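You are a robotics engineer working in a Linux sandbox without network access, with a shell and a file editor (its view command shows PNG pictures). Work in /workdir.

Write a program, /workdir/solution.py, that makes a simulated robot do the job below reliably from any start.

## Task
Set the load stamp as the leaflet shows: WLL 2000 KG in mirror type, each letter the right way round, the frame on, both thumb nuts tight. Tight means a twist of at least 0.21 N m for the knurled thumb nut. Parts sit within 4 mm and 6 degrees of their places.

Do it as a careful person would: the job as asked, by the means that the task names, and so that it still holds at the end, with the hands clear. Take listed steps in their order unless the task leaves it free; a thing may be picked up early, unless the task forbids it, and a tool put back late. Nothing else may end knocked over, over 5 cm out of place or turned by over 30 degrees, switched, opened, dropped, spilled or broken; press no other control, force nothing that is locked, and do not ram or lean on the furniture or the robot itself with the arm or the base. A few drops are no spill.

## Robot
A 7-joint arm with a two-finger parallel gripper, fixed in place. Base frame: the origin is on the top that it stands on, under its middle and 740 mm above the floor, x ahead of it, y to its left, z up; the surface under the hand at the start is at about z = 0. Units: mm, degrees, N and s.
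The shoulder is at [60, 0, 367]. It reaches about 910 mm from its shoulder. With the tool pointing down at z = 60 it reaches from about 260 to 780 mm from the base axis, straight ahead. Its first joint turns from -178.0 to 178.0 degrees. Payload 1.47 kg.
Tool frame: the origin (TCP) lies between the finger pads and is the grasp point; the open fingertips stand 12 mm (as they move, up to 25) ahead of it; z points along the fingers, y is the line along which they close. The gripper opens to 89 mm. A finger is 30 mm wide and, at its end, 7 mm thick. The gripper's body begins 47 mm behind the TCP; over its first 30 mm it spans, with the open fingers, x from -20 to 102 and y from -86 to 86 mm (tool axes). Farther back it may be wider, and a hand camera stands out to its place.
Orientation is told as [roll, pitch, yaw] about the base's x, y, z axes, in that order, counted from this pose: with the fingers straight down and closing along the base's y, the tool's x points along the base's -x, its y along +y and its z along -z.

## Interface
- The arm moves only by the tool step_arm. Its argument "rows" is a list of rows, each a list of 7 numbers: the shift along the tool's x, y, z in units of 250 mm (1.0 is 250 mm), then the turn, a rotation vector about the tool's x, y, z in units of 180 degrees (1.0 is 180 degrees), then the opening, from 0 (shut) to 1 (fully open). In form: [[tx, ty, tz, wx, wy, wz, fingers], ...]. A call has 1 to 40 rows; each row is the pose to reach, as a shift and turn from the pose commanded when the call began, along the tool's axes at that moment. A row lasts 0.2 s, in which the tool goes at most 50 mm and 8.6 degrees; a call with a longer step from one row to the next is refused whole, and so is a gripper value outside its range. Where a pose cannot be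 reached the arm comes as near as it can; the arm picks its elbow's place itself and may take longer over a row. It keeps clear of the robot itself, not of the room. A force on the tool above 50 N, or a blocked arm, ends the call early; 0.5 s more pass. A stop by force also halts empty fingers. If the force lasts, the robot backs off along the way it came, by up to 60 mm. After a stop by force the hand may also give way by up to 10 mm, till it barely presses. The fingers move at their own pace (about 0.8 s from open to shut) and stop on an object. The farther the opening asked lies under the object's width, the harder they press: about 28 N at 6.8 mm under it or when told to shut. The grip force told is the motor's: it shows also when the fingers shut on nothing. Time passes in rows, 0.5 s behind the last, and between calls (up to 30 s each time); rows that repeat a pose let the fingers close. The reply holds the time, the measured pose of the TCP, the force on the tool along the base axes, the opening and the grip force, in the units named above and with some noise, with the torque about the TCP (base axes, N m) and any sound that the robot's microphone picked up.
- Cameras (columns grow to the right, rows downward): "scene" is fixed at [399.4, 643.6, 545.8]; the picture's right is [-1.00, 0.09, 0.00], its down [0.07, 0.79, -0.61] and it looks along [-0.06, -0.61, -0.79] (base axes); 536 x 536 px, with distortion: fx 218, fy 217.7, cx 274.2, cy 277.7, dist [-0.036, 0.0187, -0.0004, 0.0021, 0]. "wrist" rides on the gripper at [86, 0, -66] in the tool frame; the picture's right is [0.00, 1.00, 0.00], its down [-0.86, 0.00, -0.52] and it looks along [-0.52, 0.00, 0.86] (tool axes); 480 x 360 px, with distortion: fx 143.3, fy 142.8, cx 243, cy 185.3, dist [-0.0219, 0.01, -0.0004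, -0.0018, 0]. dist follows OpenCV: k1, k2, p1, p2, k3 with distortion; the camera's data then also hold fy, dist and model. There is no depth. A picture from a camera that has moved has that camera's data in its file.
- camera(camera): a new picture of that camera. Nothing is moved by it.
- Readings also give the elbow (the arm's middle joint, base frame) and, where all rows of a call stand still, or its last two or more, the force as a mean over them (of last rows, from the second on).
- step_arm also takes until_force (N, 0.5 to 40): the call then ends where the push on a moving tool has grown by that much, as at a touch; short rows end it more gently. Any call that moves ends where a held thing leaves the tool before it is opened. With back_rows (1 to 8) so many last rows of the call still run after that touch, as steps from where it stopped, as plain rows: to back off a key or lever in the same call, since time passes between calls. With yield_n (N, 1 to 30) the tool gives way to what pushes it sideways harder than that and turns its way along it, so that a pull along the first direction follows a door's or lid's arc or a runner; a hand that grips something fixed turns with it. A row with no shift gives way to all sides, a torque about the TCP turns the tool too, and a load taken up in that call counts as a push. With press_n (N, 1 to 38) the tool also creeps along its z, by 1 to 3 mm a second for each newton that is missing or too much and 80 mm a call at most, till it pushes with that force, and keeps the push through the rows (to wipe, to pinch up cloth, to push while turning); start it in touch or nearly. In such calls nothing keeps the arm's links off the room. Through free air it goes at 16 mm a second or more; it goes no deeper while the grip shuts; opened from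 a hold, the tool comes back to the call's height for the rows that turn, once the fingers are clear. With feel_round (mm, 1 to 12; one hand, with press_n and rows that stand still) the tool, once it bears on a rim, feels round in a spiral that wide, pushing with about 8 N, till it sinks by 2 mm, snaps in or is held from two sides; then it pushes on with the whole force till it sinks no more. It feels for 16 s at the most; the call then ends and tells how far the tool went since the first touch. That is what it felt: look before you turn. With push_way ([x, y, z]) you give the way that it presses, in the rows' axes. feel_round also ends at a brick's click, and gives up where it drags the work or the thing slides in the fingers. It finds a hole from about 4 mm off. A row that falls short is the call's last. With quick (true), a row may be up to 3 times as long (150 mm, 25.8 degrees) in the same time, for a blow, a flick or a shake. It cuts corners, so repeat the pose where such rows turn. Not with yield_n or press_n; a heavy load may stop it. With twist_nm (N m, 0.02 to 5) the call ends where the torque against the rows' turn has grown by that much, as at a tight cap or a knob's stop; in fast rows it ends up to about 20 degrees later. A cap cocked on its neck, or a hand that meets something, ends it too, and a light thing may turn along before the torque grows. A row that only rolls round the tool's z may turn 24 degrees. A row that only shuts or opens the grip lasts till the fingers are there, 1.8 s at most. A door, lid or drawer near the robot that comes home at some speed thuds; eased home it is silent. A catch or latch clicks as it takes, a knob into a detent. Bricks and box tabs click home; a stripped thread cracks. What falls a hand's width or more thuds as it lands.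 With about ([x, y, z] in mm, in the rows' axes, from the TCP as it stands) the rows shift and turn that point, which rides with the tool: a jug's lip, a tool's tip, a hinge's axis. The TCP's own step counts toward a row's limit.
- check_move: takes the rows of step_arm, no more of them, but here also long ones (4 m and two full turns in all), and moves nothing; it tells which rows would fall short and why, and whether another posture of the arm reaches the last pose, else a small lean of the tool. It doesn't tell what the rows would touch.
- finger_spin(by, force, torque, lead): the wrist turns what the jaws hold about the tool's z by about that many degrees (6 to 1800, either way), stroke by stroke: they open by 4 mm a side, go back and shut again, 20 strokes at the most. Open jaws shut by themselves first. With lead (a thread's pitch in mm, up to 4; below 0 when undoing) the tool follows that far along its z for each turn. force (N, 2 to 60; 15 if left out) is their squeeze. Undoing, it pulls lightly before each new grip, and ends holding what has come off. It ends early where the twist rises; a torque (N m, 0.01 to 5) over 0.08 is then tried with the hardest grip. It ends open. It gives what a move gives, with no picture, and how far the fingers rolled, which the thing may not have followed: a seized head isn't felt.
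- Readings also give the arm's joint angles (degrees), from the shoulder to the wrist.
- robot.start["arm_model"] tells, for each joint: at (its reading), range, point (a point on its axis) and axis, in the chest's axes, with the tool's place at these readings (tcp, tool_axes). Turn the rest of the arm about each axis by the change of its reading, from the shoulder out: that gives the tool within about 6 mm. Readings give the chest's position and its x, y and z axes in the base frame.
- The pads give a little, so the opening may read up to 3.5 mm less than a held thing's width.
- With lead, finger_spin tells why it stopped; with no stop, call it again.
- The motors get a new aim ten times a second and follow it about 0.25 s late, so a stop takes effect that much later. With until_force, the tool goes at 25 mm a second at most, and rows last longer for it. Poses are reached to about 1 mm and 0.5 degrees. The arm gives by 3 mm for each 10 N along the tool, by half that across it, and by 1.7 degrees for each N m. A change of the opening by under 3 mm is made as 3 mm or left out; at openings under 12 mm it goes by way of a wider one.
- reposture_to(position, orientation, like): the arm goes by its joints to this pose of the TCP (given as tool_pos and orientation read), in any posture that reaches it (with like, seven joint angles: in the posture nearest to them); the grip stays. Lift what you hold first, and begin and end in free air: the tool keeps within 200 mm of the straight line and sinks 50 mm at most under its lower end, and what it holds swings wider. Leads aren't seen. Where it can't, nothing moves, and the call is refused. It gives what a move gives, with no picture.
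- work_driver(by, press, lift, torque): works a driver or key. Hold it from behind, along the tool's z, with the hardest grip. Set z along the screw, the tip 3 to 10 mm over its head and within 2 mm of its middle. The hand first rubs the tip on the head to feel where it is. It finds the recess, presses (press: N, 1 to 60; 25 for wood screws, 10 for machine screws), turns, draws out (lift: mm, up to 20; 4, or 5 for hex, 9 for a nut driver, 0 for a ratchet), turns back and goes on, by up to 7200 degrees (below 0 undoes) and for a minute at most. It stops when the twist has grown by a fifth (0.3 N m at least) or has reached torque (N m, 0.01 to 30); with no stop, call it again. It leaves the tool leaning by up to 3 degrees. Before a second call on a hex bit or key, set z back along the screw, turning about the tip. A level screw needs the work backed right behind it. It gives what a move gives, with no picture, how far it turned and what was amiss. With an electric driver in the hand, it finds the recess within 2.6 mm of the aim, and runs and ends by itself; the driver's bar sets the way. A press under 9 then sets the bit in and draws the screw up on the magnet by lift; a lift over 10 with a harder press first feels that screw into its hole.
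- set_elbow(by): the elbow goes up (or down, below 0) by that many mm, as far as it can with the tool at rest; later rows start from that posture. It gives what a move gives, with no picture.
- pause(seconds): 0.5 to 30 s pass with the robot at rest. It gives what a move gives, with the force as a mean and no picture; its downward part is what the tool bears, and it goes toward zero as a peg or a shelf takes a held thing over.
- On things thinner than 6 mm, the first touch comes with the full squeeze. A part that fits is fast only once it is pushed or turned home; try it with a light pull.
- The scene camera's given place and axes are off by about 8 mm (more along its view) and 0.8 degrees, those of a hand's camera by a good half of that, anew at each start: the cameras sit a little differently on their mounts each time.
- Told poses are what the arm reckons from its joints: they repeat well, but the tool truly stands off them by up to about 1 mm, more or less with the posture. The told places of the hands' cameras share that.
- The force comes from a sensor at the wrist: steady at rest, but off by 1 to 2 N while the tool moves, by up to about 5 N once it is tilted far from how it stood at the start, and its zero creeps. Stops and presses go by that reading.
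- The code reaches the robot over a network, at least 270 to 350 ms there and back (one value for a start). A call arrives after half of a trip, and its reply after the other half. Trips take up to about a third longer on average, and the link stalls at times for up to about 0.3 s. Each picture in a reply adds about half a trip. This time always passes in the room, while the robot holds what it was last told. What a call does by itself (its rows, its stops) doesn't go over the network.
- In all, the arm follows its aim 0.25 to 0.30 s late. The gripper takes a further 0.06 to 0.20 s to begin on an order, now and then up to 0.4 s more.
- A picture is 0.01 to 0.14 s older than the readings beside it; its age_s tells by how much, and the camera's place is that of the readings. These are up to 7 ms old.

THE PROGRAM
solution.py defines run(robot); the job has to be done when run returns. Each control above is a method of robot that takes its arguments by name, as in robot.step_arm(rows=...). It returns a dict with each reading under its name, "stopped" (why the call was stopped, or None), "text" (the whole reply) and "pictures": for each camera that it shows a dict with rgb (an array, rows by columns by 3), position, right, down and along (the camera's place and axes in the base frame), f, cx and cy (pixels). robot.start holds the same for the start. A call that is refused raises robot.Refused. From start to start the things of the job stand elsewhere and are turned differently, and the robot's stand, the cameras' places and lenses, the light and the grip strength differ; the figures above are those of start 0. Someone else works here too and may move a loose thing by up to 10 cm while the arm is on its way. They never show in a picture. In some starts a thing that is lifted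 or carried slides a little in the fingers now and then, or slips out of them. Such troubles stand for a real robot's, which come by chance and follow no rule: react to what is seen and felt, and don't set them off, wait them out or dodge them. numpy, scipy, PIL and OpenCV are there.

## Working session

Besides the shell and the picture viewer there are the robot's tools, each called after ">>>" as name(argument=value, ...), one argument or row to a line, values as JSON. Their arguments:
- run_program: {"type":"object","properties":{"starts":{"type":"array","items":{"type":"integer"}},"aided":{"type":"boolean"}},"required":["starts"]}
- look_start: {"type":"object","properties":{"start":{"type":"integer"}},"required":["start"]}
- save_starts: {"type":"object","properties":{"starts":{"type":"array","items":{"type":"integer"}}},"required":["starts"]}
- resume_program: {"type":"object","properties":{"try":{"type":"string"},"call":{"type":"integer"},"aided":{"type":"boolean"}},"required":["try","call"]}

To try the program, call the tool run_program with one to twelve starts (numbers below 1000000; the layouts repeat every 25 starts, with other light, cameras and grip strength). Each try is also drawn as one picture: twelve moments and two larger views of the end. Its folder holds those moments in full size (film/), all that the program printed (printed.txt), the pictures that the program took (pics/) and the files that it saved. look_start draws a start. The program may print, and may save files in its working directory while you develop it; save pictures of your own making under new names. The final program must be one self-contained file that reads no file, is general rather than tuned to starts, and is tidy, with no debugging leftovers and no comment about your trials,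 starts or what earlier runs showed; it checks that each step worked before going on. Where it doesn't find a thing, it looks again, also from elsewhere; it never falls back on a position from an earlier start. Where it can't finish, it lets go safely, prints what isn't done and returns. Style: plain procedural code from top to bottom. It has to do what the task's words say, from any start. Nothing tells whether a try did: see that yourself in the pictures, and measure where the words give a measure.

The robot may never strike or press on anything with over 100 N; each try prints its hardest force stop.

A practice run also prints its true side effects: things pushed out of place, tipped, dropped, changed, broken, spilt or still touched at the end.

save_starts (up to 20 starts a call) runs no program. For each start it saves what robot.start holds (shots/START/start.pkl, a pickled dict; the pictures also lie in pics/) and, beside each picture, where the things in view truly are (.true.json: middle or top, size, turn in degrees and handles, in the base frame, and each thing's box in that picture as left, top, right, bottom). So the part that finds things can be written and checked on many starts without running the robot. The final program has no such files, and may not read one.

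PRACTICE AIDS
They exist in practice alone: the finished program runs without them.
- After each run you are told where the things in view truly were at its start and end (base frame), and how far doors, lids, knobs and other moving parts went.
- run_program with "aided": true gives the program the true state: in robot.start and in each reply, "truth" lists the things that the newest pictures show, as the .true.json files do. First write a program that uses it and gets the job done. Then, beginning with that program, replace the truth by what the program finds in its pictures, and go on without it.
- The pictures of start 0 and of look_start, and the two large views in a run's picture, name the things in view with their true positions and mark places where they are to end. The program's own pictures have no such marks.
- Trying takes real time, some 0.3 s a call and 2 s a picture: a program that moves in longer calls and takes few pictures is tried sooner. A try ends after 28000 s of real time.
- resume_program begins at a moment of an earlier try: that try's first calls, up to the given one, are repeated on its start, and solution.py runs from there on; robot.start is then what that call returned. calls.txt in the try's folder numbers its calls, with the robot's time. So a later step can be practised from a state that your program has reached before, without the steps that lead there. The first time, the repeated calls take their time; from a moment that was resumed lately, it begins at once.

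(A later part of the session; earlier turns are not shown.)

>>> run_program(
  starts=[754],
)

```text
start 754: the program ran to its end; ended at 1608 s after 636 calls; force stops 0; side effects: none; picture: runs/036_start754/film.png
truly, at the start (base frame, mm): letter w block middle [439.0, 195.0, 24.0], turned 145.0 degrees; letter l block middle [468.0, 684.0, 8.0], turned -179.0 degrees; letter l block middle [554.0, 120.0, 15.0], turned 176.0 degrees; blank block middle [102.0, 603.0, 11.0], turned 72.0 degrees; figure two block middle [212.0, 480.0, 15.0], turned -83.0 degrees; zero block middle [457.0, 318.0, 15.0], turned 15.0 degrees; zero block middle [402.0, 663.0, 24.0], turned 23.0 degrees; zero block middle [459.0, 261.0, 15.0], turned 103.0 degrees; kilogram block middle [212.0, 416.0, 15.0], turned 137.0 degrees; clamp frame middle [117.0, 361.0, 24.0], turned -73.0 degrees; knurled thumb nut middle [437.0, 521.0, 7.0], turned -3.0 degrees; knurled thumb nut middle [369.0, 286.0, 7.0], turned -94.0 degrees; frame rest middle [117.0, 361.0, 11.0], turned -73.0 degrees; type holder middle [337.0, 384.0, 22.0], turned -84.0 degrees; figure four block middle [372.0, 603.0, 24.0], turned -78.0 degrees; type board middle [314.0, 638.0, 11.0], turned -85.0 degrees
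truly, at the end (base frame, mm): letter w block middle [296.0, 302.0, 30.0], turned -83.0 degrees; letter l block middle [291.0, 339.0, 30.0], turned -83.0 degrees; letter l block middle [293.0, 323.0, 30.0], turned -83.0 degrees; blank block middle [289.0, 353.0, 26.0], turned 97.0 degrees; figure two block middle [287.0, 367.0, 30.0], turned -83.0 degrees; zero block middle [282.0, 404.0, 30.0], turned -83.0 degrees; zero block middle [280.0, 423.0, 30.0], turned -83.0 degrees; zero block middle [285.0, 386.0, 30.0], turned -83.0 degrees; kilogram block middle [277.0, 449.0, 30.0], turned -83.0 degrees; clamp frame middle [286.0, 378.0, 25.0], turned -83.0 degrees; knurled thumb nut middle [270.0, 505.0, 35.0], turned 11.0 degrees; knurled thumb nut middle [302.0, 250.0, 34.0], turned 146.0 degrees; type holder middle [335.0, 384.0, 22.0], turned -83.0 degrees; type board middle [362.0, 120.0, 11.0], turned -85.0 degrees; letter t block middle [420.0, 85.0, 24.0], turned -91.0 degrees; frame rest middle [117.0, 361.0, 11.0], turned -73.0 degrees
The stamp is set and both nuts are tight.
```

```bash
cd /workdir; md5sum solution.py runs/036_start754/solution.py; for p in "has slipped" "did not close" "no clear way" "The stamp is set" "Not done"; do echo "$p: $(cat runs/03[456]_start*/printed.txt | grep -c "$p") in $(grep -l "$p" runs/03[456]_start*/printed.txt | wc -l) tries"; done; cat runs/03[456]_start*/printed.txt | grep -v "has slipped\|did not close\|no clear way\|The stamp is set\|Not done\|no 2 is"
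```

```text
c6ffdecb2050ad75e03186ffb95dfe20  solution.py
c6ffdecb2050ad75e03186ffb95dfe20  runs/036_start754/solution.py
has slipped: 9 in 6 tries
did not close: 6 in 6 tries
no clear way: 1 in 1 tries
The stamp is set: 24 in 24 tries
Not done: 1 in 1 tries
```

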